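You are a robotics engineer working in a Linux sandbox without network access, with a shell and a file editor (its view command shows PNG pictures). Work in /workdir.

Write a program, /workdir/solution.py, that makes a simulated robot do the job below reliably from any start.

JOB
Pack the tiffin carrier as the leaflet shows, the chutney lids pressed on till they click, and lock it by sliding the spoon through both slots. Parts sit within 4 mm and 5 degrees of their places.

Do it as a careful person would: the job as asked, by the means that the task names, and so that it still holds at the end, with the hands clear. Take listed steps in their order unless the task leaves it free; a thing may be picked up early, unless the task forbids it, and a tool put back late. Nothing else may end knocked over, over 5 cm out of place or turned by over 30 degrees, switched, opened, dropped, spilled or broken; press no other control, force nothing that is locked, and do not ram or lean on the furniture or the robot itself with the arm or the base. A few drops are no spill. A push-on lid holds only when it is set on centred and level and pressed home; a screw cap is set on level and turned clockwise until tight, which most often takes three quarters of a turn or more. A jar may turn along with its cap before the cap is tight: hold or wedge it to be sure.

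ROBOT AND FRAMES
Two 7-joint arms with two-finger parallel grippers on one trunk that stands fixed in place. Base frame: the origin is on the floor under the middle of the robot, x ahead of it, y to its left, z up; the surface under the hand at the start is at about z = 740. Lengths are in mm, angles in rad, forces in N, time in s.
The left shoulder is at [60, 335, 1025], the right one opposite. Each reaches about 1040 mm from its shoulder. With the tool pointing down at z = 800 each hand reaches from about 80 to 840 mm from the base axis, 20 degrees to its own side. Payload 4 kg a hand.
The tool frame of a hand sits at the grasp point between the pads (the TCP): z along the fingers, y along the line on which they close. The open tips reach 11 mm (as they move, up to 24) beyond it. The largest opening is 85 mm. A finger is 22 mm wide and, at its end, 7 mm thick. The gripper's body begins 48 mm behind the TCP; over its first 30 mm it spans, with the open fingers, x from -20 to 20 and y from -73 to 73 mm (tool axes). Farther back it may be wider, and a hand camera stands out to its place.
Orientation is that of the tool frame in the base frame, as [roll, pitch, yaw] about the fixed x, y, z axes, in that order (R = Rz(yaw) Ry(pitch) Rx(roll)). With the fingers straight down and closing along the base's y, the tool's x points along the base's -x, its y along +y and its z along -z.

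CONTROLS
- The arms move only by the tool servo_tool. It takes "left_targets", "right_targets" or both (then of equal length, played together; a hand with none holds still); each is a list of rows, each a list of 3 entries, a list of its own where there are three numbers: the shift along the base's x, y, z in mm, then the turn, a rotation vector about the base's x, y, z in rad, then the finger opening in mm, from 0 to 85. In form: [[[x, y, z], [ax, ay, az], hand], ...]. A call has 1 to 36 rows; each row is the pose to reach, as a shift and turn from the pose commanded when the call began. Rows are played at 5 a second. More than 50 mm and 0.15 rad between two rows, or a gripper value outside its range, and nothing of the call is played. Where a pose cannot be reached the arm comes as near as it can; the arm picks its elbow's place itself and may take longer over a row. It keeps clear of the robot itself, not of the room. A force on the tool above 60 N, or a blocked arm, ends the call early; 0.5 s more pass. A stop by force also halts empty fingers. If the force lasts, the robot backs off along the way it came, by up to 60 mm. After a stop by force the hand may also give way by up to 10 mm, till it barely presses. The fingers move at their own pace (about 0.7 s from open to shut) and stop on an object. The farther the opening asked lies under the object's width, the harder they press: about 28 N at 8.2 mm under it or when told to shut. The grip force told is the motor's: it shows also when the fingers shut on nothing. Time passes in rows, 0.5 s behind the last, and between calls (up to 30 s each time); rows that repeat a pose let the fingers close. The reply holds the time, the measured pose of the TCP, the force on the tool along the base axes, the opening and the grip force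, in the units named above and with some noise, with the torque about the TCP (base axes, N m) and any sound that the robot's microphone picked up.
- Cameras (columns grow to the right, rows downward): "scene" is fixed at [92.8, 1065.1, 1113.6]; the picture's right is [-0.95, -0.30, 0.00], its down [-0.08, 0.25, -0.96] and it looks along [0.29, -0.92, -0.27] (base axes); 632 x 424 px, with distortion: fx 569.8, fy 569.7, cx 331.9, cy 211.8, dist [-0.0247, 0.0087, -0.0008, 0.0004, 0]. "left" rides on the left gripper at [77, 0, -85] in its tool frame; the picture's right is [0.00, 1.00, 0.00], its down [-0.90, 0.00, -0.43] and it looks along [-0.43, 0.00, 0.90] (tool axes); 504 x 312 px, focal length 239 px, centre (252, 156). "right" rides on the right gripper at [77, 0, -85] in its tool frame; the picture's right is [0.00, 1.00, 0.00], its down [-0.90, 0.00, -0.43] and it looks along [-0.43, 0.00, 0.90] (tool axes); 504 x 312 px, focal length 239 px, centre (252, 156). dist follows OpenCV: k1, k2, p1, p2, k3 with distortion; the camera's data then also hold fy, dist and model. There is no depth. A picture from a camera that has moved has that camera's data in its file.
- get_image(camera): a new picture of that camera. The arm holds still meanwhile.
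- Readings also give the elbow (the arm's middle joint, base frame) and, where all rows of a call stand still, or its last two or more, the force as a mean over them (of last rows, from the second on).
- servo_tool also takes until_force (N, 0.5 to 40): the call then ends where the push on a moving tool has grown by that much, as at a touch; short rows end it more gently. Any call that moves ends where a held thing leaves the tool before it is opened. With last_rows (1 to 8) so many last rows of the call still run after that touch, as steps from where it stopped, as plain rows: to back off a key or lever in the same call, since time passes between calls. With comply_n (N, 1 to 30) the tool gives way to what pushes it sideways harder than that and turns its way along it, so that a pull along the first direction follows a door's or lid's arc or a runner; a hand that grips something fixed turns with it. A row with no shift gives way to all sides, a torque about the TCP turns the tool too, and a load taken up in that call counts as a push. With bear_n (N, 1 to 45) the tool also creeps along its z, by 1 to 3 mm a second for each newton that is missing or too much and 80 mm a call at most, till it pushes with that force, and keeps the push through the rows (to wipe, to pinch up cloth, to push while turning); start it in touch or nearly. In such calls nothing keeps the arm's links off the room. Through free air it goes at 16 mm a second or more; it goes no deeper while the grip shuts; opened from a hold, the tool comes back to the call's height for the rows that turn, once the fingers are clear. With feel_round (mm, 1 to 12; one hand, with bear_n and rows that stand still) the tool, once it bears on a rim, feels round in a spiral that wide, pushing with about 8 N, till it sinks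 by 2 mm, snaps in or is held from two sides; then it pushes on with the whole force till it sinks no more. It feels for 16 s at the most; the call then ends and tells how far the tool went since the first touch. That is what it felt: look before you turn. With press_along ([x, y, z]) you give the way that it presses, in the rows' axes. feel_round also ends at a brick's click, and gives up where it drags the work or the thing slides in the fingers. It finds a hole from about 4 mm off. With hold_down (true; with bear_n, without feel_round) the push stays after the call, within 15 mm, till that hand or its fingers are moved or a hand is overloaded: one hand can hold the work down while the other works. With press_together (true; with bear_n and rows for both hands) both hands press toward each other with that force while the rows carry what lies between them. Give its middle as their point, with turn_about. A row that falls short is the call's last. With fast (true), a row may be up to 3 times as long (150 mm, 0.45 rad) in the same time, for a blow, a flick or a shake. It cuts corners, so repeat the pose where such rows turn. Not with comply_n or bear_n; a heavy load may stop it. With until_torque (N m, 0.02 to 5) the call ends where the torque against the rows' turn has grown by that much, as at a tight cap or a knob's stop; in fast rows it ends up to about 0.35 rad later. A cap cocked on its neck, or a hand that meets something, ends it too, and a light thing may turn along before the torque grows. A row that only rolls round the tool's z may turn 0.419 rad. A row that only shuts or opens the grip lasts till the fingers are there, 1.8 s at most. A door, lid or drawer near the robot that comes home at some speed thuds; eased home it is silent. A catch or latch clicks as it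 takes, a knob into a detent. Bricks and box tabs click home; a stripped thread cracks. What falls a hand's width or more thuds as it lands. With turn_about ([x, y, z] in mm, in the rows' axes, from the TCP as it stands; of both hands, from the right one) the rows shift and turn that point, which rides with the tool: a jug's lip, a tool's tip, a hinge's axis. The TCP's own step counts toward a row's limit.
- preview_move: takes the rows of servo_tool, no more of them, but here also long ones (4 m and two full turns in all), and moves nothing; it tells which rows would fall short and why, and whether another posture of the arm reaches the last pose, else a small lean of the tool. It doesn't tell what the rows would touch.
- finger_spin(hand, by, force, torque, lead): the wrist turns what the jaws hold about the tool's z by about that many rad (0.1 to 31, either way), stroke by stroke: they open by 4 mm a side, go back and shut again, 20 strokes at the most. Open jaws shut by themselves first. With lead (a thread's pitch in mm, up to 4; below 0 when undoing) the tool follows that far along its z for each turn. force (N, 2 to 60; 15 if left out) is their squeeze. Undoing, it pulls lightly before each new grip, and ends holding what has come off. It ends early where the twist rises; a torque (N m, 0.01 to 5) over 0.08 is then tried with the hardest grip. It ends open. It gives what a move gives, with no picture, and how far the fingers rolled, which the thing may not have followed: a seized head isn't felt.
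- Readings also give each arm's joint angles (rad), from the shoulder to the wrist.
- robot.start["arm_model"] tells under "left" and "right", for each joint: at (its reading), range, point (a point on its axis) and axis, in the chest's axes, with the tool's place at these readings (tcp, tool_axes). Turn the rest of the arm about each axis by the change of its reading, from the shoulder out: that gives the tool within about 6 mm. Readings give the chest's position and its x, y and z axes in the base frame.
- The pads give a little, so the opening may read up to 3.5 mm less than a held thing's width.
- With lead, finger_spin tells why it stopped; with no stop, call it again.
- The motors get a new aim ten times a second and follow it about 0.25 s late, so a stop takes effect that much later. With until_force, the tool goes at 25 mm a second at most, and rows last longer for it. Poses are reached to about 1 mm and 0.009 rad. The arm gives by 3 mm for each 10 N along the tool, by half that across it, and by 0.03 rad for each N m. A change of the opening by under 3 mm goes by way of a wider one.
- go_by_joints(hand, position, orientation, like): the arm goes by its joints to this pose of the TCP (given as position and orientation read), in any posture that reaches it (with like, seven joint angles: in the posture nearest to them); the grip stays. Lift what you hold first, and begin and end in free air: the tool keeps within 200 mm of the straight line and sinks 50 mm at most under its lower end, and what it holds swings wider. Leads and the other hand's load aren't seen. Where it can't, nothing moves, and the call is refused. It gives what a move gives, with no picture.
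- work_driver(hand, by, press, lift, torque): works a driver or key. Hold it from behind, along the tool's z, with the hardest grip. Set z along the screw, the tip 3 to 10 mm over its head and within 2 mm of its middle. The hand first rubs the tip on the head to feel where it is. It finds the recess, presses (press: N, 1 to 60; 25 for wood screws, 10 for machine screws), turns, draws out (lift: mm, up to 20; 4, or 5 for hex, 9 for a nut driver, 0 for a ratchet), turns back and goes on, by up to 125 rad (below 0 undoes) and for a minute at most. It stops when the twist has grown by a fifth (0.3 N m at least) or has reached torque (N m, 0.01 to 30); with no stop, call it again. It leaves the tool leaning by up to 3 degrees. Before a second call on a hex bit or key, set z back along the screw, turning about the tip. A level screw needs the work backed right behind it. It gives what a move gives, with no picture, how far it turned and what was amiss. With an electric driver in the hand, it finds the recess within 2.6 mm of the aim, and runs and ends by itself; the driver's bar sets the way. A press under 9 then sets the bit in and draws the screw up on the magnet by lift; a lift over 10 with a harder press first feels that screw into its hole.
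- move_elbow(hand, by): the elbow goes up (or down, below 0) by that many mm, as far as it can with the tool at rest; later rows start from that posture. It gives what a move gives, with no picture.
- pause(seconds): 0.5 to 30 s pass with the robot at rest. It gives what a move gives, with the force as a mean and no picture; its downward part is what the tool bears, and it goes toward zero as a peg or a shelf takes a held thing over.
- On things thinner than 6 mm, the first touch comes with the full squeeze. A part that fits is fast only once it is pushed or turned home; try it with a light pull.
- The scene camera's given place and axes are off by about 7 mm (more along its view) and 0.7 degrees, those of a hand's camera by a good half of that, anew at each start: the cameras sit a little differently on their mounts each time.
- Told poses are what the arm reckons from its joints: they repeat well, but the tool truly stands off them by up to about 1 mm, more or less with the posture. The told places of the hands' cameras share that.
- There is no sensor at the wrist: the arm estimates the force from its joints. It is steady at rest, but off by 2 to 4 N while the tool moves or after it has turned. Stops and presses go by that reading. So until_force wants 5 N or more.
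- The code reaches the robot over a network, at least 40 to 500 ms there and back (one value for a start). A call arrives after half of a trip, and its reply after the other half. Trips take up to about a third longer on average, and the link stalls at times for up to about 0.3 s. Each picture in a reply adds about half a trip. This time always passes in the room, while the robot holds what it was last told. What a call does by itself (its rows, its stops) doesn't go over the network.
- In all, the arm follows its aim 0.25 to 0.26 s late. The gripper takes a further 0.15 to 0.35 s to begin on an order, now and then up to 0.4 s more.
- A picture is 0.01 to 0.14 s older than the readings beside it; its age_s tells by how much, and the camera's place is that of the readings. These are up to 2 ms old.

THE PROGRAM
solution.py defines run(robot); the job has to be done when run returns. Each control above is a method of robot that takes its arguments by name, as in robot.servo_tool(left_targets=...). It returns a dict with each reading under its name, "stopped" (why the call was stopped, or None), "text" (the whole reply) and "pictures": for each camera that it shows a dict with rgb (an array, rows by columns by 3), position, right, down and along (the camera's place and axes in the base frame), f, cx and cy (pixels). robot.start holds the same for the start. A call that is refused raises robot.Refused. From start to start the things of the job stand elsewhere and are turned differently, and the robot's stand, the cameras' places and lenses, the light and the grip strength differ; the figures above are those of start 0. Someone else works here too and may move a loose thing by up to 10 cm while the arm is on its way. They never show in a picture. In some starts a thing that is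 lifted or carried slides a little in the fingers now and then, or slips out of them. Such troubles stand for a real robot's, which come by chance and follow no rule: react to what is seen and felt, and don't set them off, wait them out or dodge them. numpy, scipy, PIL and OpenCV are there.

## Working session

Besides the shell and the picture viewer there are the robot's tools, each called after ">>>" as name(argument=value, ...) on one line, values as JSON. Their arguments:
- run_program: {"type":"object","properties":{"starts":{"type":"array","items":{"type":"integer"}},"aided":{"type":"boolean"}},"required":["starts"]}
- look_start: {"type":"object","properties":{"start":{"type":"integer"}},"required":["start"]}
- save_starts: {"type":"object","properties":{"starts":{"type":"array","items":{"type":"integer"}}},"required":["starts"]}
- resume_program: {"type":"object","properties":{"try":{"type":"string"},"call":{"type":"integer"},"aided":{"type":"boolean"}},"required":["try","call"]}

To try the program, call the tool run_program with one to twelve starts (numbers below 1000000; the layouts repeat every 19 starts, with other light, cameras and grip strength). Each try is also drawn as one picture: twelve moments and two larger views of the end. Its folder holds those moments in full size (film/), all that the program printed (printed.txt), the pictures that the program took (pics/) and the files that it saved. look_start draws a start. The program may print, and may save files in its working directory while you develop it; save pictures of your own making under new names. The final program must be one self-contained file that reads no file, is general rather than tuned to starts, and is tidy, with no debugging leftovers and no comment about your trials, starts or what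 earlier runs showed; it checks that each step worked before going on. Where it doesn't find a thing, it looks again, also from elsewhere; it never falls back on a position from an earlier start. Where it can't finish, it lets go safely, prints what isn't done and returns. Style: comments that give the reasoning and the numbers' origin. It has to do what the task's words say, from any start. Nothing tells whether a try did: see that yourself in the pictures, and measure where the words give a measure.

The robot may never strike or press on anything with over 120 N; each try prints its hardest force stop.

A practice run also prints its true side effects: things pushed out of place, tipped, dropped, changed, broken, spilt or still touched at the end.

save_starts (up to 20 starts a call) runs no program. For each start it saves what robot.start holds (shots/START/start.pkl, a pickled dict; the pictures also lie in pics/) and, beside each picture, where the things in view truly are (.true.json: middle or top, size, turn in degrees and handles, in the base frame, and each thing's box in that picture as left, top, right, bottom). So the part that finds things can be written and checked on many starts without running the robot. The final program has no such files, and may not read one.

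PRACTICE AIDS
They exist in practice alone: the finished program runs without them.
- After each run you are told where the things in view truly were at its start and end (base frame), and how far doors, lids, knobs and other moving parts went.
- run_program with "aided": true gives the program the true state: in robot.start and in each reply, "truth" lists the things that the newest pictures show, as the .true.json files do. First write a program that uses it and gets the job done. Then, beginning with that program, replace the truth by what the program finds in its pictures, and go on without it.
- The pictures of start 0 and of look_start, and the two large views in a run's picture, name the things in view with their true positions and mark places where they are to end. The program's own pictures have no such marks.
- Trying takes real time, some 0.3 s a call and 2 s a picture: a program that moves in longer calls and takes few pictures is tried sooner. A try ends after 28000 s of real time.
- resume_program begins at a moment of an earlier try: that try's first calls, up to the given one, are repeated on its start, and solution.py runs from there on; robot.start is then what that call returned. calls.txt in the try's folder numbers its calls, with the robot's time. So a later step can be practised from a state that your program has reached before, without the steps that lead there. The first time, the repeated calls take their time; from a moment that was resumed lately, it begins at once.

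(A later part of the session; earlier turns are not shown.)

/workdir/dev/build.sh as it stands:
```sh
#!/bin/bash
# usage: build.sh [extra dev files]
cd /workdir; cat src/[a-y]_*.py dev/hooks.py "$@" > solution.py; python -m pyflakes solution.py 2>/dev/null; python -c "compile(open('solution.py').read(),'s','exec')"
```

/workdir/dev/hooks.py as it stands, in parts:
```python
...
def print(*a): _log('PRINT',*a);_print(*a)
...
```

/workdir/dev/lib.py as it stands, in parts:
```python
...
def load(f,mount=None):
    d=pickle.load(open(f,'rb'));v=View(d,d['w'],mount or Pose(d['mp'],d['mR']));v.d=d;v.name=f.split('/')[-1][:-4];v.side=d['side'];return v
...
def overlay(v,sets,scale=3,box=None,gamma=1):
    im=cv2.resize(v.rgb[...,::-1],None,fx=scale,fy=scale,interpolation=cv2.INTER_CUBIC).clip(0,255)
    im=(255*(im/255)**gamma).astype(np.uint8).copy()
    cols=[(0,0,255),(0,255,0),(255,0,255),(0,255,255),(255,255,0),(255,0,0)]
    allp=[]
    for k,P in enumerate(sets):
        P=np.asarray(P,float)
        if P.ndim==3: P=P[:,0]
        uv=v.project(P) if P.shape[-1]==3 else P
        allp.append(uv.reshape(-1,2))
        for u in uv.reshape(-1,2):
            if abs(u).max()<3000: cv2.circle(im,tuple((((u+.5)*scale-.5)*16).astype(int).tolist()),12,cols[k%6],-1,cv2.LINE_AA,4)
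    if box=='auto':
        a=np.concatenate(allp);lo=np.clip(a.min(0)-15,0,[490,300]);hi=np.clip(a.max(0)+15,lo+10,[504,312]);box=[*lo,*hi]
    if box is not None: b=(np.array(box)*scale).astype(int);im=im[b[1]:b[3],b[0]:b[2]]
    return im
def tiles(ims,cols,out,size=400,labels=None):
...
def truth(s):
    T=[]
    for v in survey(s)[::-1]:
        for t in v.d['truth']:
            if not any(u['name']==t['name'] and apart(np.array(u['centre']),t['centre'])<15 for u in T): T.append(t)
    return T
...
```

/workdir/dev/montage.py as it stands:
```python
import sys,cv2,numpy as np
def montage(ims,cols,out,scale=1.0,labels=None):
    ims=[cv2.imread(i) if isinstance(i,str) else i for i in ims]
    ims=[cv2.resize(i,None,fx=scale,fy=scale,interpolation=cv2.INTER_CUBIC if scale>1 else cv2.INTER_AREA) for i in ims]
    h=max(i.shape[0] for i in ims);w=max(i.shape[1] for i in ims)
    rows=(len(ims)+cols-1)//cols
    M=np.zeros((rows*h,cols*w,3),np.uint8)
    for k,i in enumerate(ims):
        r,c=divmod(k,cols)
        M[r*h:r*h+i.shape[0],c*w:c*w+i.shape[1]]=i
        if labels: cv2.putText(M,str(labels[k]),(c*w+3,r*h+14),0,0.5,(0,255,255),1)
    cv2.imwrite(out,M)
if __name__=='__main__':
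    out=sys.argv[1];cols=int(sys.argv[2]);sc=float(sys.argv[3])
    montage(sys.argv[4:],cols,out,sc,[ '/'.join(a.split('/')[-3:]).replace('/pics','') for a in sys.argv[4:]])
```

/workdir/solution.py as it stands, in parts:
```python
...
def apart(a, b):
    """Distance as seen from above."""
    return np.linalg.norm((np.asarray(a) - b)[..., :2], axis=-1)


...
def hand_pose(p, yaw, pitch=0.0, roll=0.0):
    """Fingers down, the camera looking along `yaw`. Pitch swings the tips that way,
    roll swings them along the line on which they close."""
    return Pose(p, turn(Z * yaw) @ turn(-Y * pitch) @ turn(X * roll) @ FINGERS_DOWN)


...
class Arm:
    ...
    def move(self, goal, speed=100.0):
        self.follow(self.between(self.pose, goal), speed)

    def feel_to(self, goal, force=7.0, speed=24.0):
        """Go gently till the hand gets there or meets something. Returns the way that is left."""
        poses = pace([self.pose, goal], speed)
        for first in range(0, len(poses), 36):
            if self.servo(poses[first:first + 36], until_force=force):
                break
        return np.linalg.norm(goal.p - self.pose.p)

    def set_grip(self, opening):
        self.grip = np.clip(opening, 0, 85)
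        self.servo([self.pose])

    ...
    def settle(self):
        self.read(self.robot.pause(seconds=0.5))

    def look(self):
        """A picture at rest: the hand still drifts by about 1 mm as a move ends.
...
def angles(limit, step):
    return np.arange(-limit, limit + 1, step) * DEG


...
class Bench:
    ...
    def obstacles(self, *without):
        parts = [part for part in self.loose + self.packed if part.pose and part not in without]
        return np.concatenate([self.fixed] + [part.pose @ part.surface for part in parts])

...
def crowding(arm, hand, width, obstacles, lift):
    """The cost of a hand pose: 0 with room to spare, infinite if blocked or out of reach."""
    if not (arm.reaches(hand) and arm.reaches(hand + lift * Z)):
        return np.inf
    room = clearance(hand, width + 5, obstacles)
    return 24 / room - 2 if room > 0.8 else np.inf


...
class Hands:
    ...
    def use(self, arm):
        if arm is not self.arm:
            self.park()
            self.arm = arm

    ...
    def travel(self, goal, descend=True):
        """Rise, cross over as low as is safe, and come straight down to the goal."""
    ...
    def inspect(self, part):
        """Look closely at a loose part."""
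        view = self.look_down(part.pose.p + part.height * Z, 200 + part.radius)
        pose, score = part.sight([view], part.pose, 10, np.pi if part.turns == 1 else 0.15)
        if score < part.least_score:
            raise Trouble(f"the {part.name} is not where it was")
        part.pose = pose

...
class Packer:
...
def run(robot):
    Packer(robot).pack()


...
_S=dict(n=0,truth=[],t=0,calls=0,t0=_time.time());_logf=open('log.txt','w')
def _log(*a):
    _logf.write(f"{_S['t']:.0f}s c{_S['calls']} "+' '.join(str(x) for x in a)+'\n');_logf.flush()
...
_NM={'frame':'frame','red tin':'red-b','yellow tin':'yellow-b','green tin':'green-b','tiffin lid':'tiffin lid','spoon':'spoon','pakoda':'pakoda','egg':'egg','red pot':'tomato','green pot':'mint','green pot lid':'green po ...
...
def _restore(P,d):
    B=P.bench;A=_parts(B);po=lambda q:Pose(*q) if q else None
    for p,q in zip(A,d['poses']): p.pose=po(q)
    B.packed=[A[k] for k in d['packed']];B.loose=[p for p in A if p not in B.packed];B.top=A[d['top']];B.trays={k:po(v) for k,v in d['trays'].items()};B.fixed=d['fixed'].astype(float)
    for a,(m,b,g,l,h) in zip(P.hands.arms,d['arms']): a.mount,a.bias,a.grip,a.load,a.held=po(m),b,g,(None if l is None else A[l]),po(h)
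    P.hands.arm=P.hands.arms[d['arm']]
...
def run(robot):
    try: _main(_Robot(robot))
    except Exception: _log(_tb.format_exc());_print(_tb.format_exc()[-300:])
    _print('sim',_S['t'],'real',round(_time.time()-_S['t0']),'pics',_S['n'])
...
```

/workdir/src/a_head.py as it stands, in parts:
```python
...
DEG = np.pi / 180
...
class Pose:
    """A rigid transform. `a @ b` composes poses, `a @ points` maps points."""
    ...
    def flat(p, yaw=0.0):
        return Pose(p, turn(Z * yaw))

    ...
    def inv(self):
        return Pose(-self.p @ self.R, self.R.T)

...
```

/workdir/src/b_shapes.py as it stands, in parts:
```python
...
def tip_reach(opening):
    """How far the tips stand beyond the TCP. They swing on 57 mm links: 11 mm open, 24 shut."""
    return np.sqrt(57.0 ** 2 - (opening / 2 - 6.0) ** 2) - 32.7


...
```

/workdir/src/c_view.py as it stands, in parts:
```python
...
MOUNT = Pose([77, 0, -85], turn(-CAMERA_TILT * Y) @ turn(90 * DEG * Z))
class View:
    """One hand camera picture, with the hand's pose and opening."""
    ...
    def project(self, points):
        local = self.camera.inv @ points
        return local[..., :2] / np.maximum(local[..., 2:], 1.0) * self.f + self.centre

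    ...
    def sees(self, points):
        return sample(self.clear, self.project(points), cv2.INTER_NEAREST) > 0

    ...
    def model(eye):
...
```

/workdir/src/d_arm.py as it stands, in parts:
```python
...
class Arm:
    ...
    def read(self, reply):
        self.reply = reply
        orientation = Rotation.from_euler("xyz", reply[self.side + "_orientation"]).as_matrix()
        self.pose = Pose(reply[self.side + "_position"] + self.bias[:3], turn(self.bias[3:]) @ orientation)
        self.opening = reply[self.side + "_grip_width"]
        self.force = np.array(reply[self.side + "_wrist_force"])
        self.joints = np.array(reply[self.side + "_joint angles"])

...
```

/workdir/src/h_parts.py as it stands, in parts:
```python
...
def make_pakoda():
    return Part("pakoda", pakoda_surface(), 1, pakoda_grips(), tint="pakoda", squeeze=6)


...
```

```bash
cd /workdir && ls runs/008_start0 | head -20; cut -c1-230 runs/008_start0/log.txt | sed -n '15,400p' | sed 's/ q \[.*//' 
```

```text
calls.txt
film
film.png
log.txt
pics
printed.txt
solution.py
v000_r_get_ready__look.pkl
v001_r_get_ready__look.pkl
v002_r_get_ready__look.pkl
v003_r_get_ready__look.pkl
v004_r_overview__look.pkl
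v005_r_overview__look.pkl
v006_r_overview__look.pkl
v007_l_get_ready__look.pkl
v008_l_get_ready__look.pkl
v009_l_get_ready__look.pkl
v010_l_get_ready__look.pkl
v011_l_overview__look.pkl
v012_l_overview__look.pkl
91s c47 look v013_l_overview__look [ 397.8  280.4 1094.7] [180   0   0] w 85.2
124s c53 look v014_l_look_down__look [367.   92.9 984.9] [-120  -25    0] w 85.2
124s c53   sight frame 0.62 [384.6 121.3 739.4] yaw -170.6 tilt 0.1 moved [ 1.4  0.7 -0.1] [ 0.1 -0.   0.1] err [ 1.6  0.4 -0.6] yaw 0.4 ttilt 0
124s c53   frame err [ 1.6  0.4 -0.6] yaw 0.4 ttilt 0
130s c58 look v015_l_look_down__look [475.5 286.2 972.1] [-90 -25   0] w 85.2
130s c58   sight red tin 0.59 [475.3 320.3 743.8] yaw -90.1 tilt 0.0 moved [-0.2  0.7 -0.2] [0. 0. 0.] err [ 1.3  0.3 -0.2] yaw -0.1 ttilt 0
130s c58 PLAN red tin left direct 1.8 [0 0 0] goal [384.6 121.3 743.4] 0.1s real 191
134s c60   grip 18.7 -> 18.4 0.0 F [-0.4 -1.1 -1.5]
136s c63 look v016_l_take__look [542.8 319.3 846. ] [-90   0   0] w 18.4
136s c63   sight red tin 0.52 [475.8 320.2 743.6] yaw -90.3 tilt 0.0 moved [ 0.5 -0.1 -0.2] [ 0.   0.  -0.2] err [ 1.8  0.1 -0.4] yaw -0.3 ttilt 0
139s c64   feel_to left 1.0 [-0.3  0.3 -0.9] z 794.8 F [ 0.9  1.5 -0.5]
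141s c65   grip -6.8 -> 4.0 24.6 F [ 0.8  1.  -0.7]
144s c68 look v017_l_check_load__look [543.5 320.3 844.9] [-90   0   0] w 4.0
144s c68   sight red tin 0.27 [479.6 321.3 792.9] yaw -90.7 tilt 1.5 moved [3.  1.2 0.3] [ 0.6  1.4 -0.6] err [ 3.2  0.7 -0.1] yaw -0.7 ttilt 1
150s c72 look v018_l_check_load__look [ 395.5   57.4 1020.3] [-170    2    0] w 4.0
150s c72   sight red tin 0.28 [383.4 121.6 968.7] yaw -170.8 tilt 0.7 moved [-0.5  0.4 -0.3] [ 0.4 -0.3 -0.1] err [ 1.6 -0.1 -0.3] yaw -0.8 ttilt 2
163s c76 STOP stopped in row 13 (left hand): the force on the tool changed by as much as was asked; the commanded pose now lies on the row's line, as far along as the tool got
163s c76   feel_to left 6.5 [-0.5  0.3  6.4] z 797.4 F [ 0.6  0.  -0.7]
164s c77   grip 16.0 -> 15.9 0.1 F [ 0.7 -0.1 -0.4]
175s c84 look v019_l_look_down__look [367.8  93.6 983.9] [-120  -26    0] w 85.2
175s c84   sight red tin 0.46 [383.9 122.2 742.9] yaw -169.9 tilt 0.1 moved [-0.6  0.9  0.1] [0.  0.  0.7] err [ 1.9  0.2 -3.1] yaw 0.1 ttilt 0
175s c84   frame err [ 1.7  0.8 -0.5] yaw -0.5 ttilt 0
182s c89 look v020_l_look_down__look [ 538.5 -146.5  871.9] [165 -26   0] w 85.2
182s c89   sight pakoda 0.81 [ 571.8 -153.9  740. ] yaw -4.5 tilt 0.0 moved [ 1.9  0.8 -0. ] [0.  0.  4.3] err [ 1.8  0.1 -0. ] yaw -1.5 ttilt 0
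182s c89 PLAN pakoda left direct 14.6 [ 8 21  5] goal [351.   94.5 766. ] 3.9s real 275
193s c91   grip 43.8 -> 44.4 0.1 F [ 0.8 -0.8  1.7]
195s c94 look v021_l_take__look [ 557.8 -156.7  819.3] [ 4 21  5] w 44.4
195s c94   sight pakoda 0.73 [ 569.  -154.1  740. ] yaw 2.7 tilt 0.0 moved [-2.9 -0.1 -0. ] [ 0.  -0.   7.3] err [-1.  -0.1 -0. ] yaw 5.7 ttilt 0
198s c95   feel_to left 0.8 [ 0.   0.3 -0.8] z 768.4 F [0.9 0.5 0.8]
200s c96   grip 24.0 -> 26.4 4.2 F [1.3 0.7 1.8]
212s c101 look v022_l_check_load__look [358.3 105.2 999. ] [-132   21    5] w 26.0
212s c101   sight pakoda 0.33 [350.2  98.4 970.1] yaw -140.7 tilt 0.1 moved [-0.1  4.9 -0. ] [ 0.   0.  -0.8] err [3.2 7.4 0.1] yaw -4.7 ttilt 4
212s c101   sight red tin 0.28 [383.6 121.8 742.9] yaw -170.0 tilt 0.1 moved [-0.4 -0.4  0. ] [ 0.   0.  -0.2] err [ 1.6 -0.2 -3.1] yaw -0.0 ttilt 0
212s c101   frame err [ 1.2  0.2 -0.5] yaw -0.5 ttilt 0
217s c105 look v023_l_check_load__look [358.4 100.7 845.2] [-132   21    5] w 26.0
217s c105   sight pakoda 0.31 [349.1  94.1 816.2] yaw -140.8 tilt 0.2 moved [-1.3  0.1  0. ] [-0.  -0.  -0.8] err [2.1 7.1 0.2] yaw -4.8 ttilt 4
217s c105   sight red tin 0.35 [383.5 121.2 743.4] yaw -170.0 tilt 0.1 moved [-0.  -0.6  0.5] [ 0.  -0.   0.1] err [ 1.5 -0.8 -2.6] yaw 0.0 ttilt 0
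217s c105   frame err [1.5 0.3 0. ] yaw -0.5 ttilt 0
222s c107   feel_to left 0.5 [ 0.  -0.2  0.4] z 796.1 F [ 2.1 -0.3 -0.9]
223s c108   grip 31.6 -> 31.2 0.0 F [ 1.8 -0.6 -0.8]
233s c115 look v024_l_look_down__look [368.5  93.4 985.1] [-120  -26    0] w 85.2
233s c115   sight red tin 0.53 [383.1 120.4 743.4] yaw -170.7 tilt 0.1 moved [-0.4 -0.7  0. ] [ 0.   0.  -0.7] err [ 1.1  0.5 -2.6] yaw 0.3 ttilt 0
233s c115   frame err [1.4 0.6 0. ] yaw -0.5 ttilt 0
233s c115   sight pakoda 0.57 [350.7  85.4 750. ] yaw -143.8 tilt 0.1 moved [ 0.9 -7.8 -0. ] [ 0.   0.  -3.1] err [ 1.7  0.4 -2. ] yaw 2.2 ttilt 0
239s c120 look v025_l_look_down__look [281.9 -81.9 875.3] [-165  -26    0] w 85.2
239s c120   sight pakoda 0.79 [314.4 -72.7 744. ] yaw 120.2 tilt 0.0 moved [ 1.7  1.3 -0. ] [ 0.   0.  -6.9] err [ 1.4  0.3 -0. ] yaw 0.2 ttilt 0
239s c120 PLAN pakoda left direct 11.7 [0 0 5] goal [390.1  78.  761.9] 4.2s real 359
248s c122   grip 47.0 -> 47.2 0.0 F [0.8 0.6 0.5]
250s c125 look v026_l_take__look [315.6 -71.7 825.6] [120   0   5] w 47.2
250s c125   sight pakoda 0.74 [315.  -73.5 744. ] yaw 123.5 tilt 0.0 moved [ 0.6 -0.8 -0. ] [ 0.  -0.   3.2] err [ 2.  -0.5 -0. ] yaw 3.5 ttilt 0
254s c126   feel_to left 0.7 [-0.1  0.3 -0.6] z 774.9 F [-1.  -0.4  0.4]
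255s c127   grip 24.0 -> 27.6 8.5 F [-0.9 -0.4  2.1]
262s c132 look v027_l_check_load__look [ 392.    78.8 1001.1] [100   0   5] w 27.2
262s c132   sight pakoda 0.37 [392.1  76.4 969.6] yaw 105.5 tilt 0.1 moved [ 1.5 -2.2  0. ] [ 0.  -0.   5.8] err [ 3.1 -2.5  0.6] yaw 4.5 ttilt 2
262s c132   sight red tin 0.48 [383.5 120.8 743.4] yaw -170.8 tilt 0.1 moved [ 0.4  0.3 -0. ] [ 0.  -0.  -0.1] err [ 1.5  0.8 -2.6] yaw 0.2 ttilt 0
262s c132   frame err [1.9 0.8 0. ] yaw -0.6 ttilt 0
268s c136 look v028_l_check_load__look [390.2  80.6 843.8] [99  0  5] w 27.2
268s c136   sight pakoda 0.38 [389.9  78.5 812.3] yaw 105.0 tilt 0.1 moved [0.  0.3 0. ] [ 0.  -0.   5.7] err [ 2.9 -2.5  1.3] yaw 4.0 ttilt 2
268s c136   sight red tin 0.34 [383.  121.7 743.4] yaw -170.7 tilt 0.1 moved [-0.5  0.9  0. ] [ 0.  -0.   0.1] err [ 1.   1.8 -2.6] yaw 0.3 ttilt 0
268s c136   frame err [1.4 1.4 0. ] yaw -0.4 ttilt 0
272s c138   feel_to left 0.4 [ 0.2 -0.  -0.3] z 793.1 F [ 0.  -0.4 -0.1]
274s c139   grip 33.2 -> 33.5 0.0 F [ 0.  -0.4 -0.1]
284s c146 look v029_l_look_down__look [408.  145.6 984.3] [ 45 -26   0] w 85.2
284s c146   sight red tin 0.56 [383.2 120.1 743.4] yaw -170.7 tilt 0.1 moved [ 0.2 -1.6 -0. ] [-0.  0. -0.] err [ 1.2  0.1 -2.6] yaw 0.3 ttilt 0
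284s c146   frame err [ 1.6  0.4 -0. ] yaw -0.5 ttilt 0
284s c146   sight pakoda 0.66 [387.  83. 750.] yaw 98.8 tilt 0.1 moved [-3.1  5.3 -0. ] [-0.  -0.  -0.5] err [ 1.  1. -2.] yaw -6.2 ttilt 0
290s c151 look v030_l_look_down__look [301.3  -7.3 883.4] [ 15 -26   0] w 85.2
290s c151   sight pakoda 0.78 [271.5 -15.4 744. ] yaw -101.9 tilt 0.0 moved [2.3 1.4 0. ] [ 0. -0.  2.] err [0.5 0.6 0. ] yaw -0.9 ttilt 0
290s c151 PLAN pakoda left direct 18.9 [  8  -7 -10] goal [423.4 104.9 764.3] 3.7s real 434
307s c155   grip 36.6 -> 36.4 0.0 F [ 0.1 -0.3 -0.9]
310s c158 look v031_l_take__look [274.9 -20.6 826.3] [-94  -7 -10] w 36.4
310s c158   sight pakoda 0.74 [272.  -14.6 744. ] yaw -100.2 tilt 0.0 moved [0.5 0.8 0. ] [ 0.  -0.   1.7] err [1.  1.4 0. ] yaw 0.8 ttilt 0
314s c159   feel_to left 0.5 [-0.1  0.3 -0.4] z 775.6 F [-1.7 -0.1 -0.2]
315s c160   grip 24.0 -> 27.2 7.6 F [-1.9 -0.3  0. ]
324s c165 look v032_l_check_load__look [ 418.1  101.8 1001.5] [168  -7 -10] w 26.8
324s c165   sight pakoda 0.34 [424.8 103.  969.6] yaw 164.9 tilt 0.2 moved [ 1.4 -1.6  0. ] [ 0.  -0.   5.1] err [ 3.8 -1.1  0.6] yaw 3.9 ttilt 2
324s c165   sight red tin 0.42 [383.4 120.4 743.4] yaw -170.7 tilt 0.1 moved [ 0.2  0.3 -0. ] [ 0.  0. -0.] err [ 1.4  0.4 -2.6] yaw 0.3 ttilt 0
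324s c165   frame err [ 1.6  0.3 -0. ] yaw -0.8 ttilt 0
329s c169 look v033_l_check_load__look [417.3 104.8 846.5] [167  -7 -10] w 26.8
329s c169   sight pakoda 0.33 [423.8 105.5 814.5] yaw 164.4 tilt 0.4 moved [-0. -0.  0.] [ 0.  -0.   5.1] err [ 3.8 -1.5  0.5] yaw 4.4 ttilt 2
329s c169   sight red tin 0.28 [382.2 121.1 743.5] yaw -171.1 tilt 0.1 moved [-1.2  0.8  0.1] [ 0.   0.  -0.4] err [ 0.2  1.2 -2.5] yaw -0.1 ttilt 0
329s c169   frame err [1.2 1.4 0.1] yaw -0.9 ttilt 0
334s c171   feel_to left 0.7 [-0.1  0.6  0.3] z 796.5 F [ 1.2 -1.3  0.5]
335s c172   grip 32.8 -> 33.2 0.0 F [ 1.2 -1.4  0.7]
346s c179 look v034_l_look_down__look [367.6  94.  984.7] [-120  -25    0] w 85.2
346s c179   sight red tin 0.55 [383.2 120.6 743.5] yaw -170.7 tilt 0.1 moved [ 0.9 -0.5 -0. ] [0.  0.  0.4] err [ 1.2  0.7 -2.5] yaw 0.3 ttilt 0
346s c179   frame err [1.6 0.8 0. ] yaw -0.5 ttilt 0
346s c179   sight pakoda 0.65 [418.6 105.7 750. ] yaw 155.8 tilt 0.1 moved [-4.8  0.2 -0. ] [-0.  -0.  -3.5] err [ 0.6  0.7 -2. ] yaw -1.2 ttilt 0
353s c184 look v035_l_look_down__look [ 185.6 -120.8  870.4] [180 -25   0] w 85.2
353s c184   sight pakoda 0.80 [ 220.7 -119.6  740. ] yaw 80.5 tilt 0.0 moved [2.3 1.5 0. ] [ 0.  -0.   2.3] err [1.7 0.4 0. ] yaw -0.5 ttilt 0
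353s c184 PLAN pakoda left direct 21.6 [-172   14    5] goal [416.4 147.9 764. ] 4.0s real 532
362s c186   grip 37.9 -> 38.0 0.0 F [-0.4 -0.9  1.4]
365s c189 look v036_l_take__look [ 219.  -110.3  821.1] [-91  14   5] w 38.0
365s c189   sight pakoda 0.77 [ 220.3 -118.   740. ] yaw 81.2 tilt 0.0 moved [-0.4  1.6 -0. ] [0.  0.  0.7] err [1.3 2.  0. ] yaw 0.2 ttilt 0
368s c190   feel_to left 0.6 [-0.4  0.4  0. ] z 771.4 F [ 0.5 -0.6  0.2]
369s c191   grip 24.0 -> 27.2 7.5 F [ 0.  -1.   0.9]
381s c196 look v037_l_check_load__look [ 411.5  140.  1000.6] [48 14  5] w 26.4
381s c196   sight pakoda 0.33 [415.2 145.5 969.1] yaw -136.6 tilt 0.2 moved [-1.1 -2.7  0. ] [0.  0.  3.7] err [-0.8 -4.5  1.1] yaw 3.4 ttilt 6
381s c196   sight red tin 0.43 [383.1 120.6 743.5] yaw -170.7 tilt 0.1 moved [-0.1 -0.   0.1] [ 0.  0. -0.] err [ 1.1  0.7 -2.5] yaw 0.3 ttilt 0
381s c196   frame err [0.9 0.4 0.1] yaw -0.7 ttilt 0
387s c200 look v038_l_check_load__look [412.7 142.7 844.7] [47 14  5] w 26.4
387s c200   sight pakoda 0.29 [415.7 148.  813.1] yaw -139.8 tilt 0.2 moved [-1.  0. -0.] [-0. -0.  1.] err [-1.3 -3.9  1.1] yaw 1.2 ttilt 6
387s c200   sight red tin 0.44 [383.6 120.8 743.7] yaw -170.6 tilt 0.1 moved [0.5 0.2 0.2] [0.  0.  0.1] err [ 1.6  0.9 -2.3] yaw 0.4 ttilt 0
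387s c200   frame err [1.6 1.3 0.3] yaw -0.5 ttilt 0
391s c202   feel_to left 0.7 [-0.2  0.4 -0.5] z 795.2 F [ 0.8  0.3 -0.9]
392s c203   grip 32.4 -> 32.8 0.1 F [ 0.7  0.2 -0.9]
402s c210 look v039_l_look_down__look [407.9 146.  984.4] [ 45 -25   0] w 85.2
402s c210   sight red tin 0.59 [384.6 121.7 743.7] yaw -171.2 tilt 0.1 moved [ 1.   0.8 -0. ] [-0.   0.  -0.6] err [ 1.6 -0.3 -2.3] yaw -0.2 ttilt 0
402s c210   frame err [1.7 0.7 0.2] yaw -0.5 ttilt 0
402s c210   sight pakoda 0.58 [421.5 151.3 750.1] yaw -144.2 tilt 0.1 moved [ 3.3  2.7 -0. ] [-0. -0. -3.] err [ 1.5 -0.7 -1.9] yaw 2.8 ttilt 0
408s c215 look v040_l_look_down__look [288.4 228.9 880.4] [ 45 -14   0] w 85.2
408s c215   sight pakoda 0.81 [251. 191. 740.] yaw -63.5 tilt 0.0 moved [0.6 0.2 0. ] [-0.  -0.   2.2] err [ 2. -0.  0.] yaw -4.5 ttilt 0
408s c215 PLAN pakoda right direct 8.9 [0 0 5] goal [378.1 164.2 762.1] 4.2s real 616
427s c219   grip 47.0 -> 47.2 0.0 F [ 2.1  2.5 -0.6]
431s c222 look v041_r_take__look [250.1 190.2 822.1] [-64   0   5] w 47.2
431s c222   sight pakoda 0.73 [248.1 191.  740. ] yaw -61.6 tilt 0.0 moved [-2.9 -0.   0. ] [ 0.  -0.   1.9] err [-0.9 -0.   0. ] yaw -2.6 ttilt 0
434s c223   feel_to left 0.1 [ 0.1 -0.  -0. ] z 771.5 F [-1.   1.4  1.4]
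436s c224   grip 24.0 -> 28.1 10.7 F [-1.6  0.9  1.3]
443s c229 look v042_r_check_load__look [ 376.2  164.1 1001.4] [-81   0   5] w 28.1
443s c229   sight pakoda 0.34 [375.8 165.6 969.9] yaw -79.0 tilt 0.3 moved [-2.4  1.3 -0. ] [ 0.  -0.   1.7] err [-2.2  1.6 -0.1] yaw -3.0 ttilt 2
443s c229   sight red tin 0.44 [382.6 119.7 743.6] yaw -170.8 tilt 0.1 moved [-2. -2. -0.] [ 0.  -0.   0.4] err [-0.4 -2.2 -2.4] yaw 0.2 ttilt 0
443s c229   frame err [-0.7 -0.6  0.2] yaw -0.4 ttilt 0
449s c233 look v043_r_check_load__look [375.8 160.9 844. ] [-81   0   5] w 28.1
449s c233   sight pakoda 0.32 [375.2 162.3 812.4] yaw -79.8 tilt 0.2 moved [-0.1  0.  -0. ] [ 0. -0.  1.] err [-2.8  1.3 -0.6] yaw -3.8 ttilt 2
449s c233   sight red tin 0.33 [382.6 119.4 743.7] yaw -170.9 tilt 0.1 moved [ 0.  -0.2  0.1] [ 0. -0. -0.] err [-0.4 -2.5 -2.3] yaw 0.1 ttilt 0
449s c233   frame err [-0.8 -0.9  0.3] yaw -0.5 ttilt 0
453s c235   feel_to left 1.2 [0.1 1.2 0.1] z 793.8 F [1.  0.1 1. ]
455s c236   grip 34.1 -> 34.0 0.0 F [1.  0.6 0.2]
465s c243 look v044_r_look_down__look [390.4  89.  979.3] [-75 -26   0] w 85.2
465s c243   sight red tin 0.56 [382.5 120.9 743.7] yaw -171.1 tilt 0.1 moved [-0.1  1.5 -0. ] [-0.   0.  -0.3] err [-0.5 -1.  -2.3] yaw -0.1 ttilt 0
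465s c243   frame err [-0.4 -0.3  0.3] yaw -0.4 ttilt 0
465s c243   sight pakoda 0.63 [379.4 160.5 750.1] yaw -84.0 tilt 0.1 moved [ 3.4 -2.9 -0. ] [ 0.  -0.  -2.9] err [-0.7 -1.5 -1.9] yaw -7.0 ttilt 0
472s c249 look v045_r_look_down__look [255.3  52.  871.7] [-90 -25   0] w 85.2
472s c249   sight pakoda 0.81 [256.   84.8 740. ] yaw 92.3 tilt 0.0 moved [0.1 0.  0. ] [0.  0.  3.4] err [-1.  -0.2  0. ] yaw 1.3 ttilt 0
472s c249 PLAN pakoda left direct 14.6 [  0  21 -10] goal [342.4 136.4 768.5] 3.1s real 690
490s c254   grip 47.0 -> 47.2 0.0 F [-1.1  0.6 -2.7]
494s c257 look v046_l_take__look [252.7  71.5 819.4] [ 92  21 -10] w 47.2
494s c257   sight pakoda 0.73 [258.4  83.6 740. ] yaw 96.4 tilt 0.0 moved [ 2.3 -1.2 -0. ] [0.  0.  4.2] err [ 1.4 -1.4  0. ] yaw 5.4 ttilt 0
497s c258   feel_to left 0.4 [ 0.1  0.2 -0.3] z 768.7 F [-0.6  0.2  0. ]
498s c259   grip 24.0 -> 25.6 3.2 F [-0.4  0.3 -0.6]
500s c260 STOP stopped in row 7 (left hand): the held thing left the tool; the commanded pose is now the measured one
500s c260 Traceback (most recent call last):
  File "solution.py", line 1468, in run
    try: _main(_Robot(robot))
         ~~~~~^^^^^^^^^^^^^^^
  File "solution.py", line 1394, in run
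    Packer(robot).pack()
    ~~~~~~~~~~~~~~~~~~^^
  File "solution.py", line 1377, in pack
    self.fill(pakoda, [Pose.flat(43 * level(angle) + TIN_FLOOR * Z, angle + flip) for flip in (0, np.pi)], DIVIDER_TOP + 1.5)
    ~~~~~~~~~^^^^^^^^^^^^^^^^^^^^^^^^^^^^^^^^^^^^^^^^^^^^^^^^^^^^^^^^^^^^^^^^^^^^^^^^^^^^^^^^^^^^^^^^^^^^^^^^^^^^^^^^^^^^^^^^
  File "solution.py", line 1347, in fill
    place = self.fetch(part, places, finger_floor)
  File "solution.py", line 1316, in fetch
    hands.take(part, plan)
    ~~~~~~~~~~^^^^^^^^^^^^
  File "solution.py", line 1263, in take
    arm.move(arm.pose + HOVER * Z, 60)
    ~~~~~~~~^^^^^^^^^^^^^^^^^^^^^^^^^^
  File "solution.py", line 455, in move
    self.follow(self.between(self.pose, goal), speed)
    ~~~~~~~~~~~^^^^^^^^^^^^^^^^^^^^^^^^^^^^^^^^^^^^^^
  File "solution.py", line 452, in follow
    raise Trouble(f"the {self.side} hand did not get there: {stopped or 'it fell short'}")
<run_path>.Trouble: the left hand did not get there: stopped in row 7 (left hand): the held thing left the tool; the commanded pose is now the measured one
```

```bash
cd /workdir && for s in 24 27 29; do echo == $s; cut -c1-230 runs/008_start$s/log.txt | grep -v '^  File\|^    \|Traceback' | tail -16 | sed 's/ q \[.*//'; done
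```

```text
== 24
402s c199 look v037_l_check_load__look [418.5 -39.9 826. ] [ 61  -7 -10] w 26.4
402s c199   sight pakoda 0.30 [417.9 -47.2 794.1] yaw 44.8 tilt 0.1 moved [-1.6 -1.6  0. ] [ 0.  -0.  -0.2] err [-3.1 -5.2  2.1] yaw -1.2 ttilt 5
406s c200 STOP stopped in row 13 (left hand): the force on the tool changed by as much as was asked; the commanded pose now lies on the row's line, as far along as the tool got
406s c200   feel_to left 2.4 [-0.1 -0.3  2.4] z 778.3 F [-0.1  0.5  2.2]
407s c201   grip 36.4 -> 36.0 0.1 F [-1.   1.1  2.3]
415s c208 look v038_l_look_down__look [428.3 -14.8 877.5] [ 75 -26   0] w 85.2
415s c208   sight pakoda 0.76 [421.  -42.4 746.4] yaw 49.7 tilt 0.2 moved [ 1.6  4.  -0. ] [0.  0.  4.7] err [-1.  -1.4  2.4] yaw 3.7 ttilt 0
415s c208 PLAN pakoda left direct 12.8 [172  -7  10] goal [553.8 254.9 764.6] 2.4s real 617
424s c210   grip 47.0 -> 47.1 0.0 F [ 4.8 -0.8 -2.5]
427s c213 look v039_l_take__look [415.6 -42.6 828.3] [-138   -7   11] w 47.1
427s c213   sight pakoda 0.73 [422.5 -40.1 746.4] yaw 47.5 tilt 0.2 moved [ 1.4  2.3 -0.1] [-0.  -0.  -2.1] err [0.4 0.9 2.4] yaw 1.5 ttilt 0
430s c214   feel_to left 0.5 [-0.2  0.1 -0.4] z 777.9 F [-1.2 -0.3  1.8]
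432s c215   grip 24.0 -> 26.4 2.9 F [-2.2 -0.3  1.7]
433s c216 STOP stopped in row 4 (left hand): the held thing left the tool; the commanded pose is now the measured one
<run_path>.Trouble: the left hand did not get there: stopped in row 4 (left hand): the held thing left the tool; the commanded pose is now the measured one

== 27
151s c58 look v015_l_look_down__look [551.2 245.6 972. ] [-135  -26    0] w 85.2
151s c58   sight red tin 0.62 [575.9 268.8 743.8] yaw -89.9 tilt 0.0 moved [ 1.2 -0.7 -0.2] [0.  0.  0.2] err [ 1.9 -1.2 -0.2] yaw 0.1 ttilt 0
151s c58 PLAN red tin left direct 1.4 [0 0 0] goal [507.   49.5 744. ] 0.1s real 202
156s c60   grip 18.7 -> 18.4 0.1 F [ 1.  -0.6  0.9]
159s c63 look v016_l_take__look [643.5 268.9 846. ] [-90   0   0] w 18.4
159s c63   sight red tin 0.54 [576.7 268.8 743.8] yaw -90.0 tilt 0.0 moved [ 0.9  0.  -0. ] [ 0.   0.  -0.1] err [ 2.7 -1.2 -0.2] yaw -0.0 ttilt 0
163s c64   feel_to left 0.7 [-0.7  0.3  0.1] z 796.0 F [ 2.5 -0.8  1. ]
165s c65   grip -6.8 -> 4.0 34.0 F [ 1.4 -0.2  0.2]
169s c68 look v017_l_check_load__look [643.7 269.1 845.4] [-90   0   0] w 4.0
169s c68   sight red tin 0.33 [579.4 270.3 792.4] yaw -90.3 tilt 1.7 moved [ 2.9  1.1 -0.7] [ 0.4  1.4 -0.3] err [ 3.1 -0.5 -0.6] yaw -0.3 ttilt 0
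176s c72 look v018_l_check_load__look [ 571.6   50.  1022.1] [-90   1  -1] w 4.0
176s c72   sight red tin 0.30 [505.8  48.9 969.1] yaw -89.6 tilt 0.5 moved [-0.9 -0.5 -0.9] [-0.4 -0.3  0.4] err [ 2.1 -1.1 -0.9] yaw -0.6 ttilt 1
182s c75 STOP stopped in row 12 (left hand): the force on the tool changed by as much as was asked; the commanded pose now lies on the row's line, as far along as the tool got
182s c75   feel_to left 176.1 [ -0.2  -0.2 176.1] z 970.9 F [-1.   1.3 -3.1]
<run_path>.Trouble: the red tin caught 176 mm above its seat

== 29
235s c97   grip 24.0 -> 26.9 8.4 F [-0.7  0.9 -0.9]
243s c103 look v022_l_check_load__look [421.4  23.2 825.9] [135  -7 -10] w 26.9
243s c103   sight pakoda 0.33 [428.7  23.5 794. ] yaw 137.4 tilt 0.2 moved [ 1.7  0.9 -0. ] [0.  0.  2.6] err [ 3.7 -1.5  0. ] yaw 0.4 ttilt 0
246s c104   feel_to left 0.9 [ 0.4 -0.5  0.6] z 776.6 F [-0.8 -1.4  1.3]
248s c105   grip 36.9 -> 36.8 0.1 F [-1.  -1.4  1.3]
258s c112 look v023_l_look_down__look [436.5  53.8 875.3] [ 75 -25   0] w 85.0
258s c112   sight pakoda 0.77 [425.4  23.9 744.5] yaw 137.9 tilt 0.5 moved [-2.2  1.3 -0. ] [0. 0. 3.] err [ 1.5 -0.1  0.5] yaw 0.9 ttilt 0
258s c112 PLAN pakoda left direct 11.5 [  0 -14  10] goal [527.  192.9 766.1] 2.6s real 433
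267s c115   grip 47.0 -> 47.2 0.1 F [-0.4  0.5 -1.6]
271s c118 look v024_l_take__look [420.8  32.7 825.3] [138 -14  10] w 47.2
271s c118   sight pakoda 0.73 [426.6  22.7 744.5] yaw 142.8 tilt 0.5 moved [ 1.3 -1.1 -0. ] [-0.  -0.   4.9] err [ 2.7 -1.2  0.5] yaw 5.8 ttilt 0
275s c119   feel_to left 0.3 [ 0.3 -0.2 -0. ] z 775.6 F [0.4 0.8 2. ]
277s c120   grip 24.0 -> 27.6 10.4 F [ 0.6 -1.1  2.5]
278s c121 STOP stopped in row 3 (left hand): the held thing left the tool; the commanded pose is now the measured one
<run_path>.Trouble: the left hand did not get there: stopped in row 3 (left hand): the held thing left the tool; the commanded pose is now the measured one
```

```bash
cd /workdir && cat > dev/t14.py <<'E'
exec(open('/workdir/dev/lib.py').read())
P=make_pakoda()
ims=[];lab=[]
for f in sorted(glob.glob('runs/008_start0/v*check_load*.pkl'))[2:]:
    v=load(f)
    T=[t for t in v.d['truth'] if 'pakoda' in t['name']]
    t=min(T,key=lambda t:np.linalg.norm(v.tool.p-t['centre']))
    pose=Pose.flat(np.array(t['centre'])-12*Z,t['yaw']*DEG)
    print(v.name,v.tool.inv@np.array(t['centre'],float),tip_reach(v.opening),t)
    ims.append(overlay(v,[pose@P.model(pose.inv@v.camera.p)],4,[172,150,332,270]));lab.append(v.name)
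tiles(ims[:8],4,'tmp/a.png',(400,300),lab)
E
python dev/t14.py; cat runs/008_start0/printed.txt | tail -5
```

```text
v022_l_check_load__look [-10.44  -0.9   22.47] 23.8685424949238 {'name': 'fried pakoda', 'centre': [347.0, 91.0, 982.0], 'size': [34.0, 30.0, 24.0], 'yaw': -136.0, 'tilt': 4, 'foot_top_z': [969.0, 995.0]}
v023_l_check_load__look [-10.27  -1.24  22.53] 23.8685424949238 {'name': 'fried pakoda', 'centre': [347.0, 87.0, 828.0], 'size': [34.0, 30.0, 24.0], 'yaw': -136.0, 'tilt': 4, 'foot_top_z': [815.0, 841.0]}
v027_l_check_load__look [-0.64  1.46 20.28] 23.79106123981032 {'name': 'fried pakoda', 'centre': [389.0, 79.0, 981.0], 'size': [34.0, 30.0, 24.0], 'yaw': 101.0, 'tilt': 2, 'foot_top_z': [968.0, 993.0]}
v028_l_check_load__look [-0.82  1.09 20.94] 23.79106123981032 {'name': 'fried pakoda', 'centre': [387.0, 81.0, 823.0], 'size': [34.0, 30.0, 24.0], 'yaw': 101.0, 'tilt': 2, 'foot_top_z': [811.0, 836.0]}
v032_l_check_load__look [-0.18  1.08 20.75] 23.817607875776197 {'name': 'fried pakoda', 'centre': [421.0, 104.0, 981.0], 'size': [34.0, 30.0, 24.0], 'yaw': 161.0, 'tilt': 2, 'foot_top_z': [968.0, 994.0]}
v033_l_check_load__look [-0.32  0.77 20.75] 23.817607875776197 {'name': 'fried pakoda', 'centre': [420.0, 107.0, 826.0], 'size': [34.0, 30.0, 24.0], 'yaw': 160.0, 'tilt': 2, 'foot_top_z': [813.0, 839.0]}
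v037_l_check_load__look [-5.1   1.34 22.59] 23.843434632148053 {'name': 'fried pakoda', 'centre': [416.0, 150.0, 980.0], 'size': [34.0, 30.0, 24.0], 'yaw': -140.0, 'tilt': 6, 'foot_top_z': [966.0, 993.0]}
v038_l_check_load__look [-4.42  1.36 22.34] 23.843434632148053 {'name': 'fried pakoda', 'centre': [417.0, 152.0, 824.0], 'size': [34.0, 30.0, 24.0], 'yaw': -141.0, 'tilt': 6, 'foot_top_z': [810.0, 838.0]}
v042_r_check_load__look [-0.26 -0.18 19.45] 23.728693942000817 {'name': 'fried pakoda', 'centre': [378.0, 164.0, 982.0], 'size': [34.0, 30.0, 24.0], 'yaw': -76.0, 'tilt': 2, 'foot_top_z': [970.0, 995.0]}
v043_r_check_load__look [-0.08  0.34 19.06] 23.728693942000817 {'name': 'fried pakoda', 'centre': [378.0, 161.0, 825.0], 'size': [34.0, 30.0, 24.0], 'yaw': -76.0, 'tilt': 2, 'foot_top_z': [812.0, 837.0]}
  File "solution.py", line 452, in follow
    raise Trouble(f"the {self.side} hand did not get there: {stopped or 'it fell short'}")
<run_path>.Trouble: the left hand did not get there: stopped in row 7 (left hand): the held thing left the tool; the commanded pose is now the measured one

sim 500.4 real 719 pics 47
```

View /workdir/tmp/a.png

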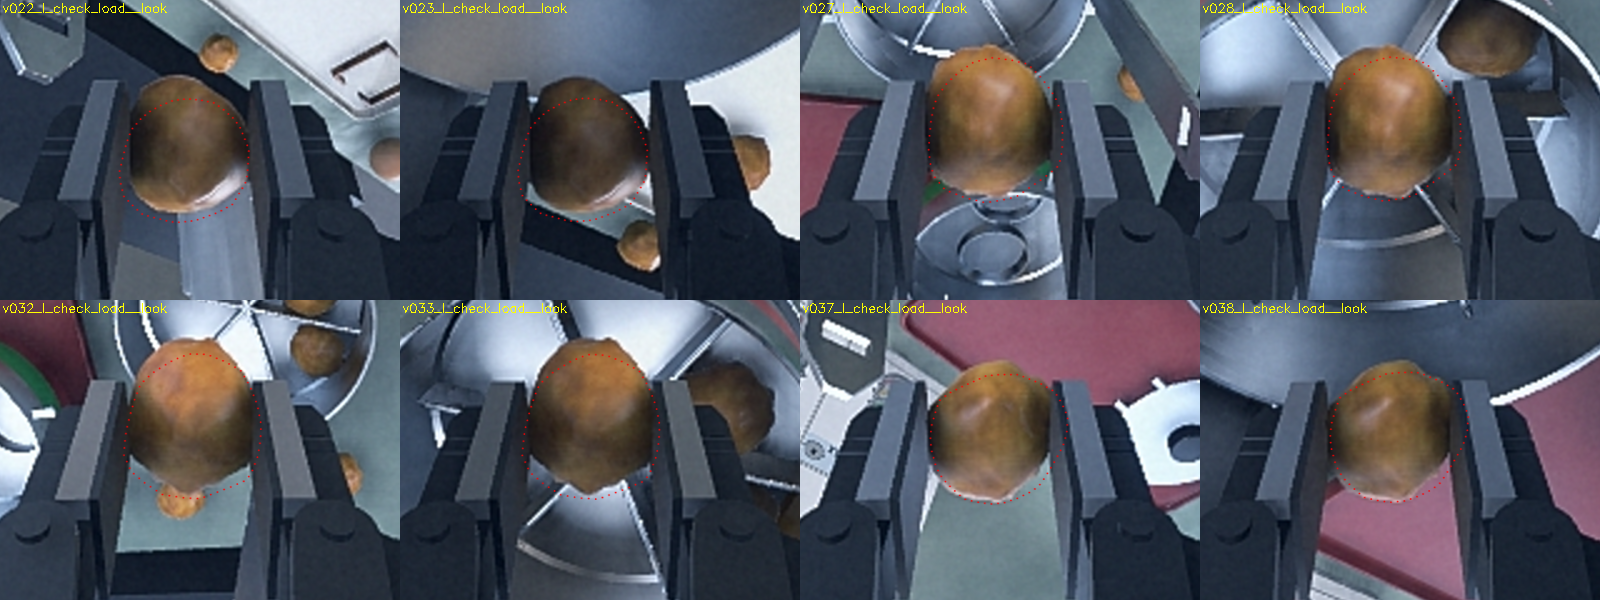

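```bash
cd /workdir && cat > dev/t15.py <<'E'
exec(open('/workdir/dev/lib.py').read())
P=make_pakoda()
T=[t for t in truth(0) if 'pakoda' in t['name']]
C=pickle.load(open('/workdir/dev/cal7.pkl','rb'))
out=[]
for f in sorted(glob.glob('runs/00[2345]_start0/*.pkl')):
    d=pickle.load(open(f,'rb'))
    if not isinstance(d,dict) or 'rgb' not in d or d['rgb'].shape[0]!=312: continue
    v=View(d,d.get('w',85),MOUNT)
    for t in T:
        c=np.array(t['centre']);r=v.camera.p-c
        if v.sees(c[None])[0] and np.linalg.norm(r)<330: out.append((np.degrees(np.arcsin(r[2]/np.linalg.norm(r))),np.linalg.norm(r),f,v,t))
out.sort(key=lambda e:e[0])
ims=[];lab=[]
for e,dist,f,v,t in out[:12]:
    pose=Pose.flat(np.array(t['centre'])-12*Z,t['yaw']*DEG)
    u=v.project(np.array(t['centre'],float));h=30*239/dist
    im=overlay(v,[],8,np.clip([u[0]-h,u[1]-h,u[0]+h,u[1]+h],0,999))
    ims.append(im);lab.append(f'{f[5:8]} {f.split("/")[-1]} el{e:.0f} d{dist:.0f}')
tiles(ims,6,'tmp/a.png',250,lab)
E
python dev/t15.py
```

```text
Traceback (most recent call last):
  File "/workdir/dev/t15.py", line 18, in <module>
    im=overlay(v,[],8,np.clip([u[0]-h,u[1]-h,u[0]+h,u[1]+h],0,999))
  File "<string>", line 22, in overlay
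ValueError: The truth value of an array with more than one element is ambiguous. Use a.any() or a.all()
```

View /workdir/tmp/a.png

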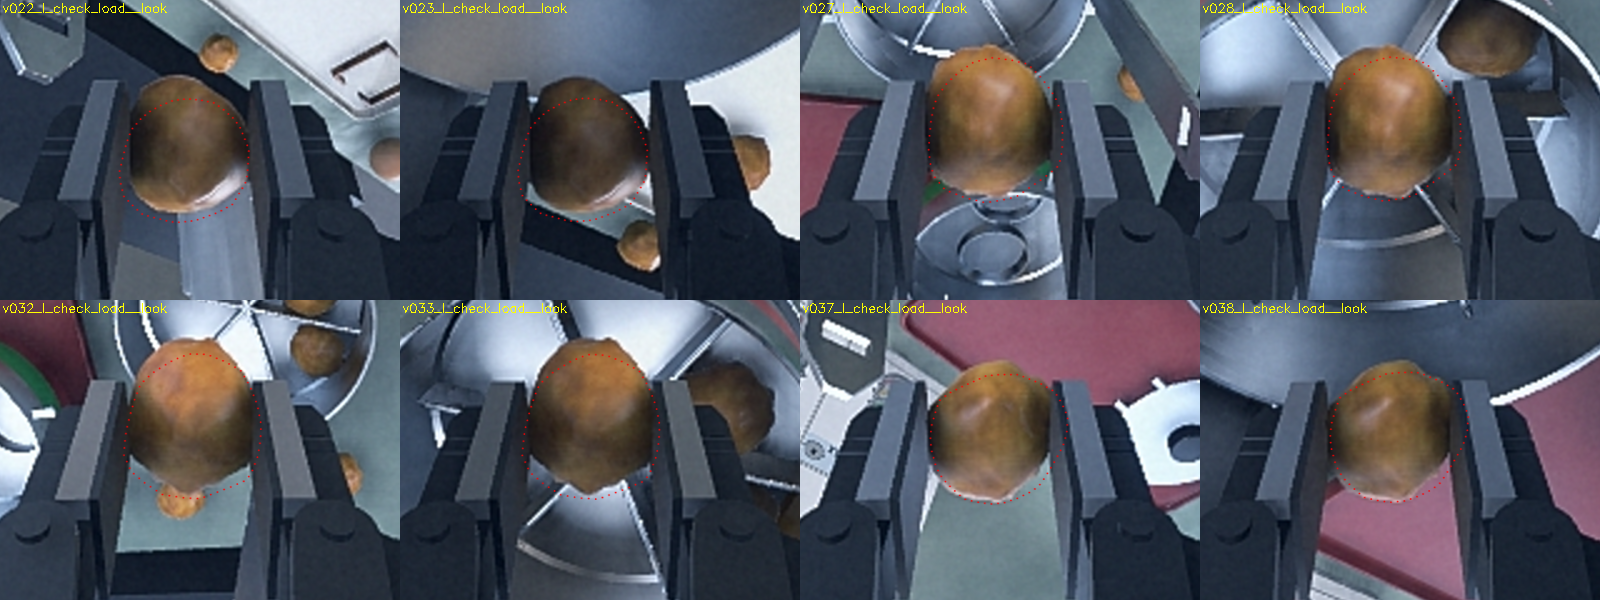

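```bash
cd /workdir && sed -i "s/if box=='auto':/if isinstance(box,str):/" dev/lib.py && python dev/t15.py && echo ok
```

```text
ok
```

View /workdir/tmp/a.png

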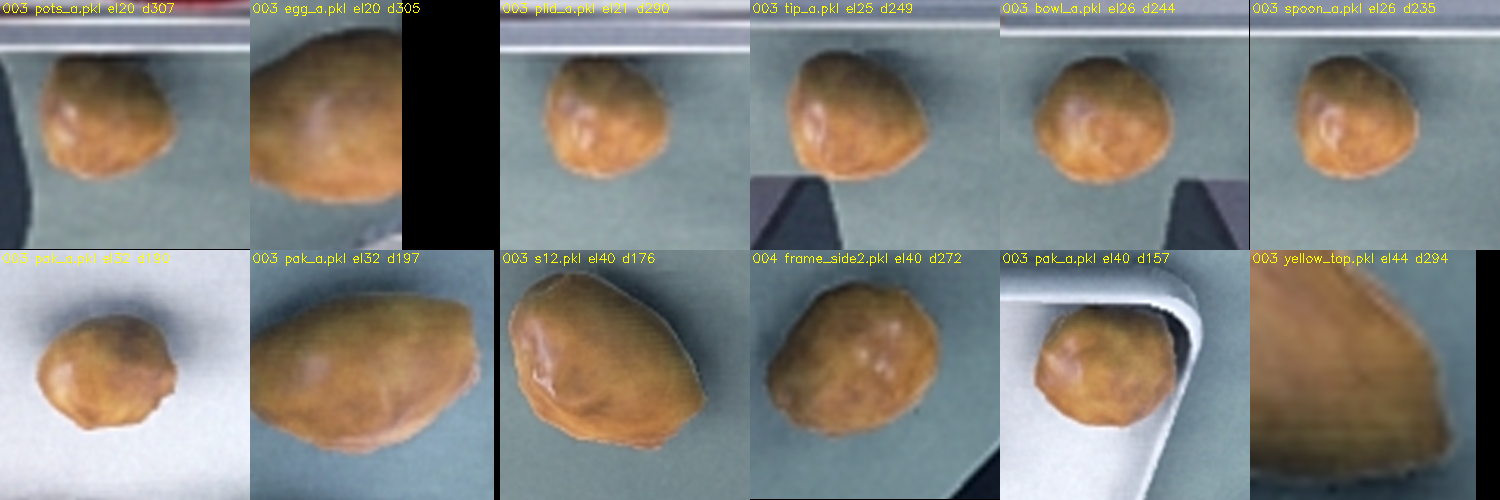

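```bash
cd /workdir && cat > dev/resume.py <<'E'
# usage: resume.py view.pkl extra.py...   builds solution.py with that look's state embedded as _D
import sys,pickle,base64,zlib,subprocess
d=pickle.load(open(sys.argv[1],'rb'))['state']
open('/workdir/tmp/state.py','w').write("import base64 as _b64, zlib as _zl\n_D=_pk.loads(_zl.decompress(_b64.b64decode(%r)))\n_S['calls']=_D['calls']\n"%base64.b64encode(zlib.compress(pickle.dumps(d))))
subprocess.run(['/workdir/dev/build.sh','/workdir/tmp/state.py',*sys.argv[2:]])
print('call',d['calls'])
E
cat > dev/x1.py <<'E'
def _true(part):
    T=[t for t in _S['truth'] if _NM.get(part.name,'?') in t['name']]
    return min(T,key=lambda t:apart(part.pose.p,t['centre'])) if T else None
def _main(robot):
    P=Packer(robot);_restore(P,_D);H,B=P.hands,P.bench
    for part,zc,w,tips in ((min(B.pakodas,key=lambda p:apart(p.pose.p,[570,-154,0])),12,30,(2,6,9,12,14,16,18)),(B.eggs[0],20,42,(12,16,20,24)),(B.pots['red'],16,46,(4,14,24,28)),(B.caps['red'],6,52,(2,5,8))):
        H.use(H.right)
        H.inspect(part);arm=H.arm
        obst=B.obstacles(part)
        if part.name=='pakoda':
            for pitch in (0,30):
                hs=[hand_pose(part.pose.p+28*Z,y,pitch*DEG) for y in angles(180,30)[1:]]
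                hs=sorted([h for h in hs if crowding(arm,h,80.,obst,60)<6],key=arm.winding,reverse=bool(pitch))
                for h in hs: H.travel(h);arm.look()
        hs=[hand_pose(part.pose.p+(tips[0]+tip_reach(w))*Z,part.pose.yaw+y) for y in ((0,np.pi) if part.turns==1 else angles(180,15))]
        h=min(hs,key=lambda h:crowding(arm,h,w+3.,obst,60));_log('CROWD',crowding(arm,h,w+3.,obst,60))
        H.travel(h+40*Z);arm.set_grip(w+8)
        for tip in tips:
            arm.feel_to(h+(tip-tips[0])*Z);arm.look();_log('CAL',part.name,'tip',tip,_true(part))
            for sq in (5,8.5,14):
                arm.set_grip(w-sq);arm.settle();_log('  CAL',sq,arm.opening,arm.reply[arm.side+'_gripper_force'],arm.force,arm.pose.p-h.p+tips[0]*Z)
            arm.look();_log('  CAL',_true(part))
            arm.set_grip(w+8)
        arm.move(arm.pose+50*Z)
E
python dev/resume.py runs/008_start0/v019*.pkl dev/x1.py; sed -n '80,88p' runs/008_start0/calls.txt | cut -c1-120
```

```text
call 84
80 171.9 s servo_tool
81 173.3 s servo_tool
82 174.1 s servo_tool
83 175.1 s pause
84 175.2 s get_image
85 178.5 s servo_tool
86 179.9 s servo_tool
87 180.7 s servo_tool
88 181.7 s pause
```

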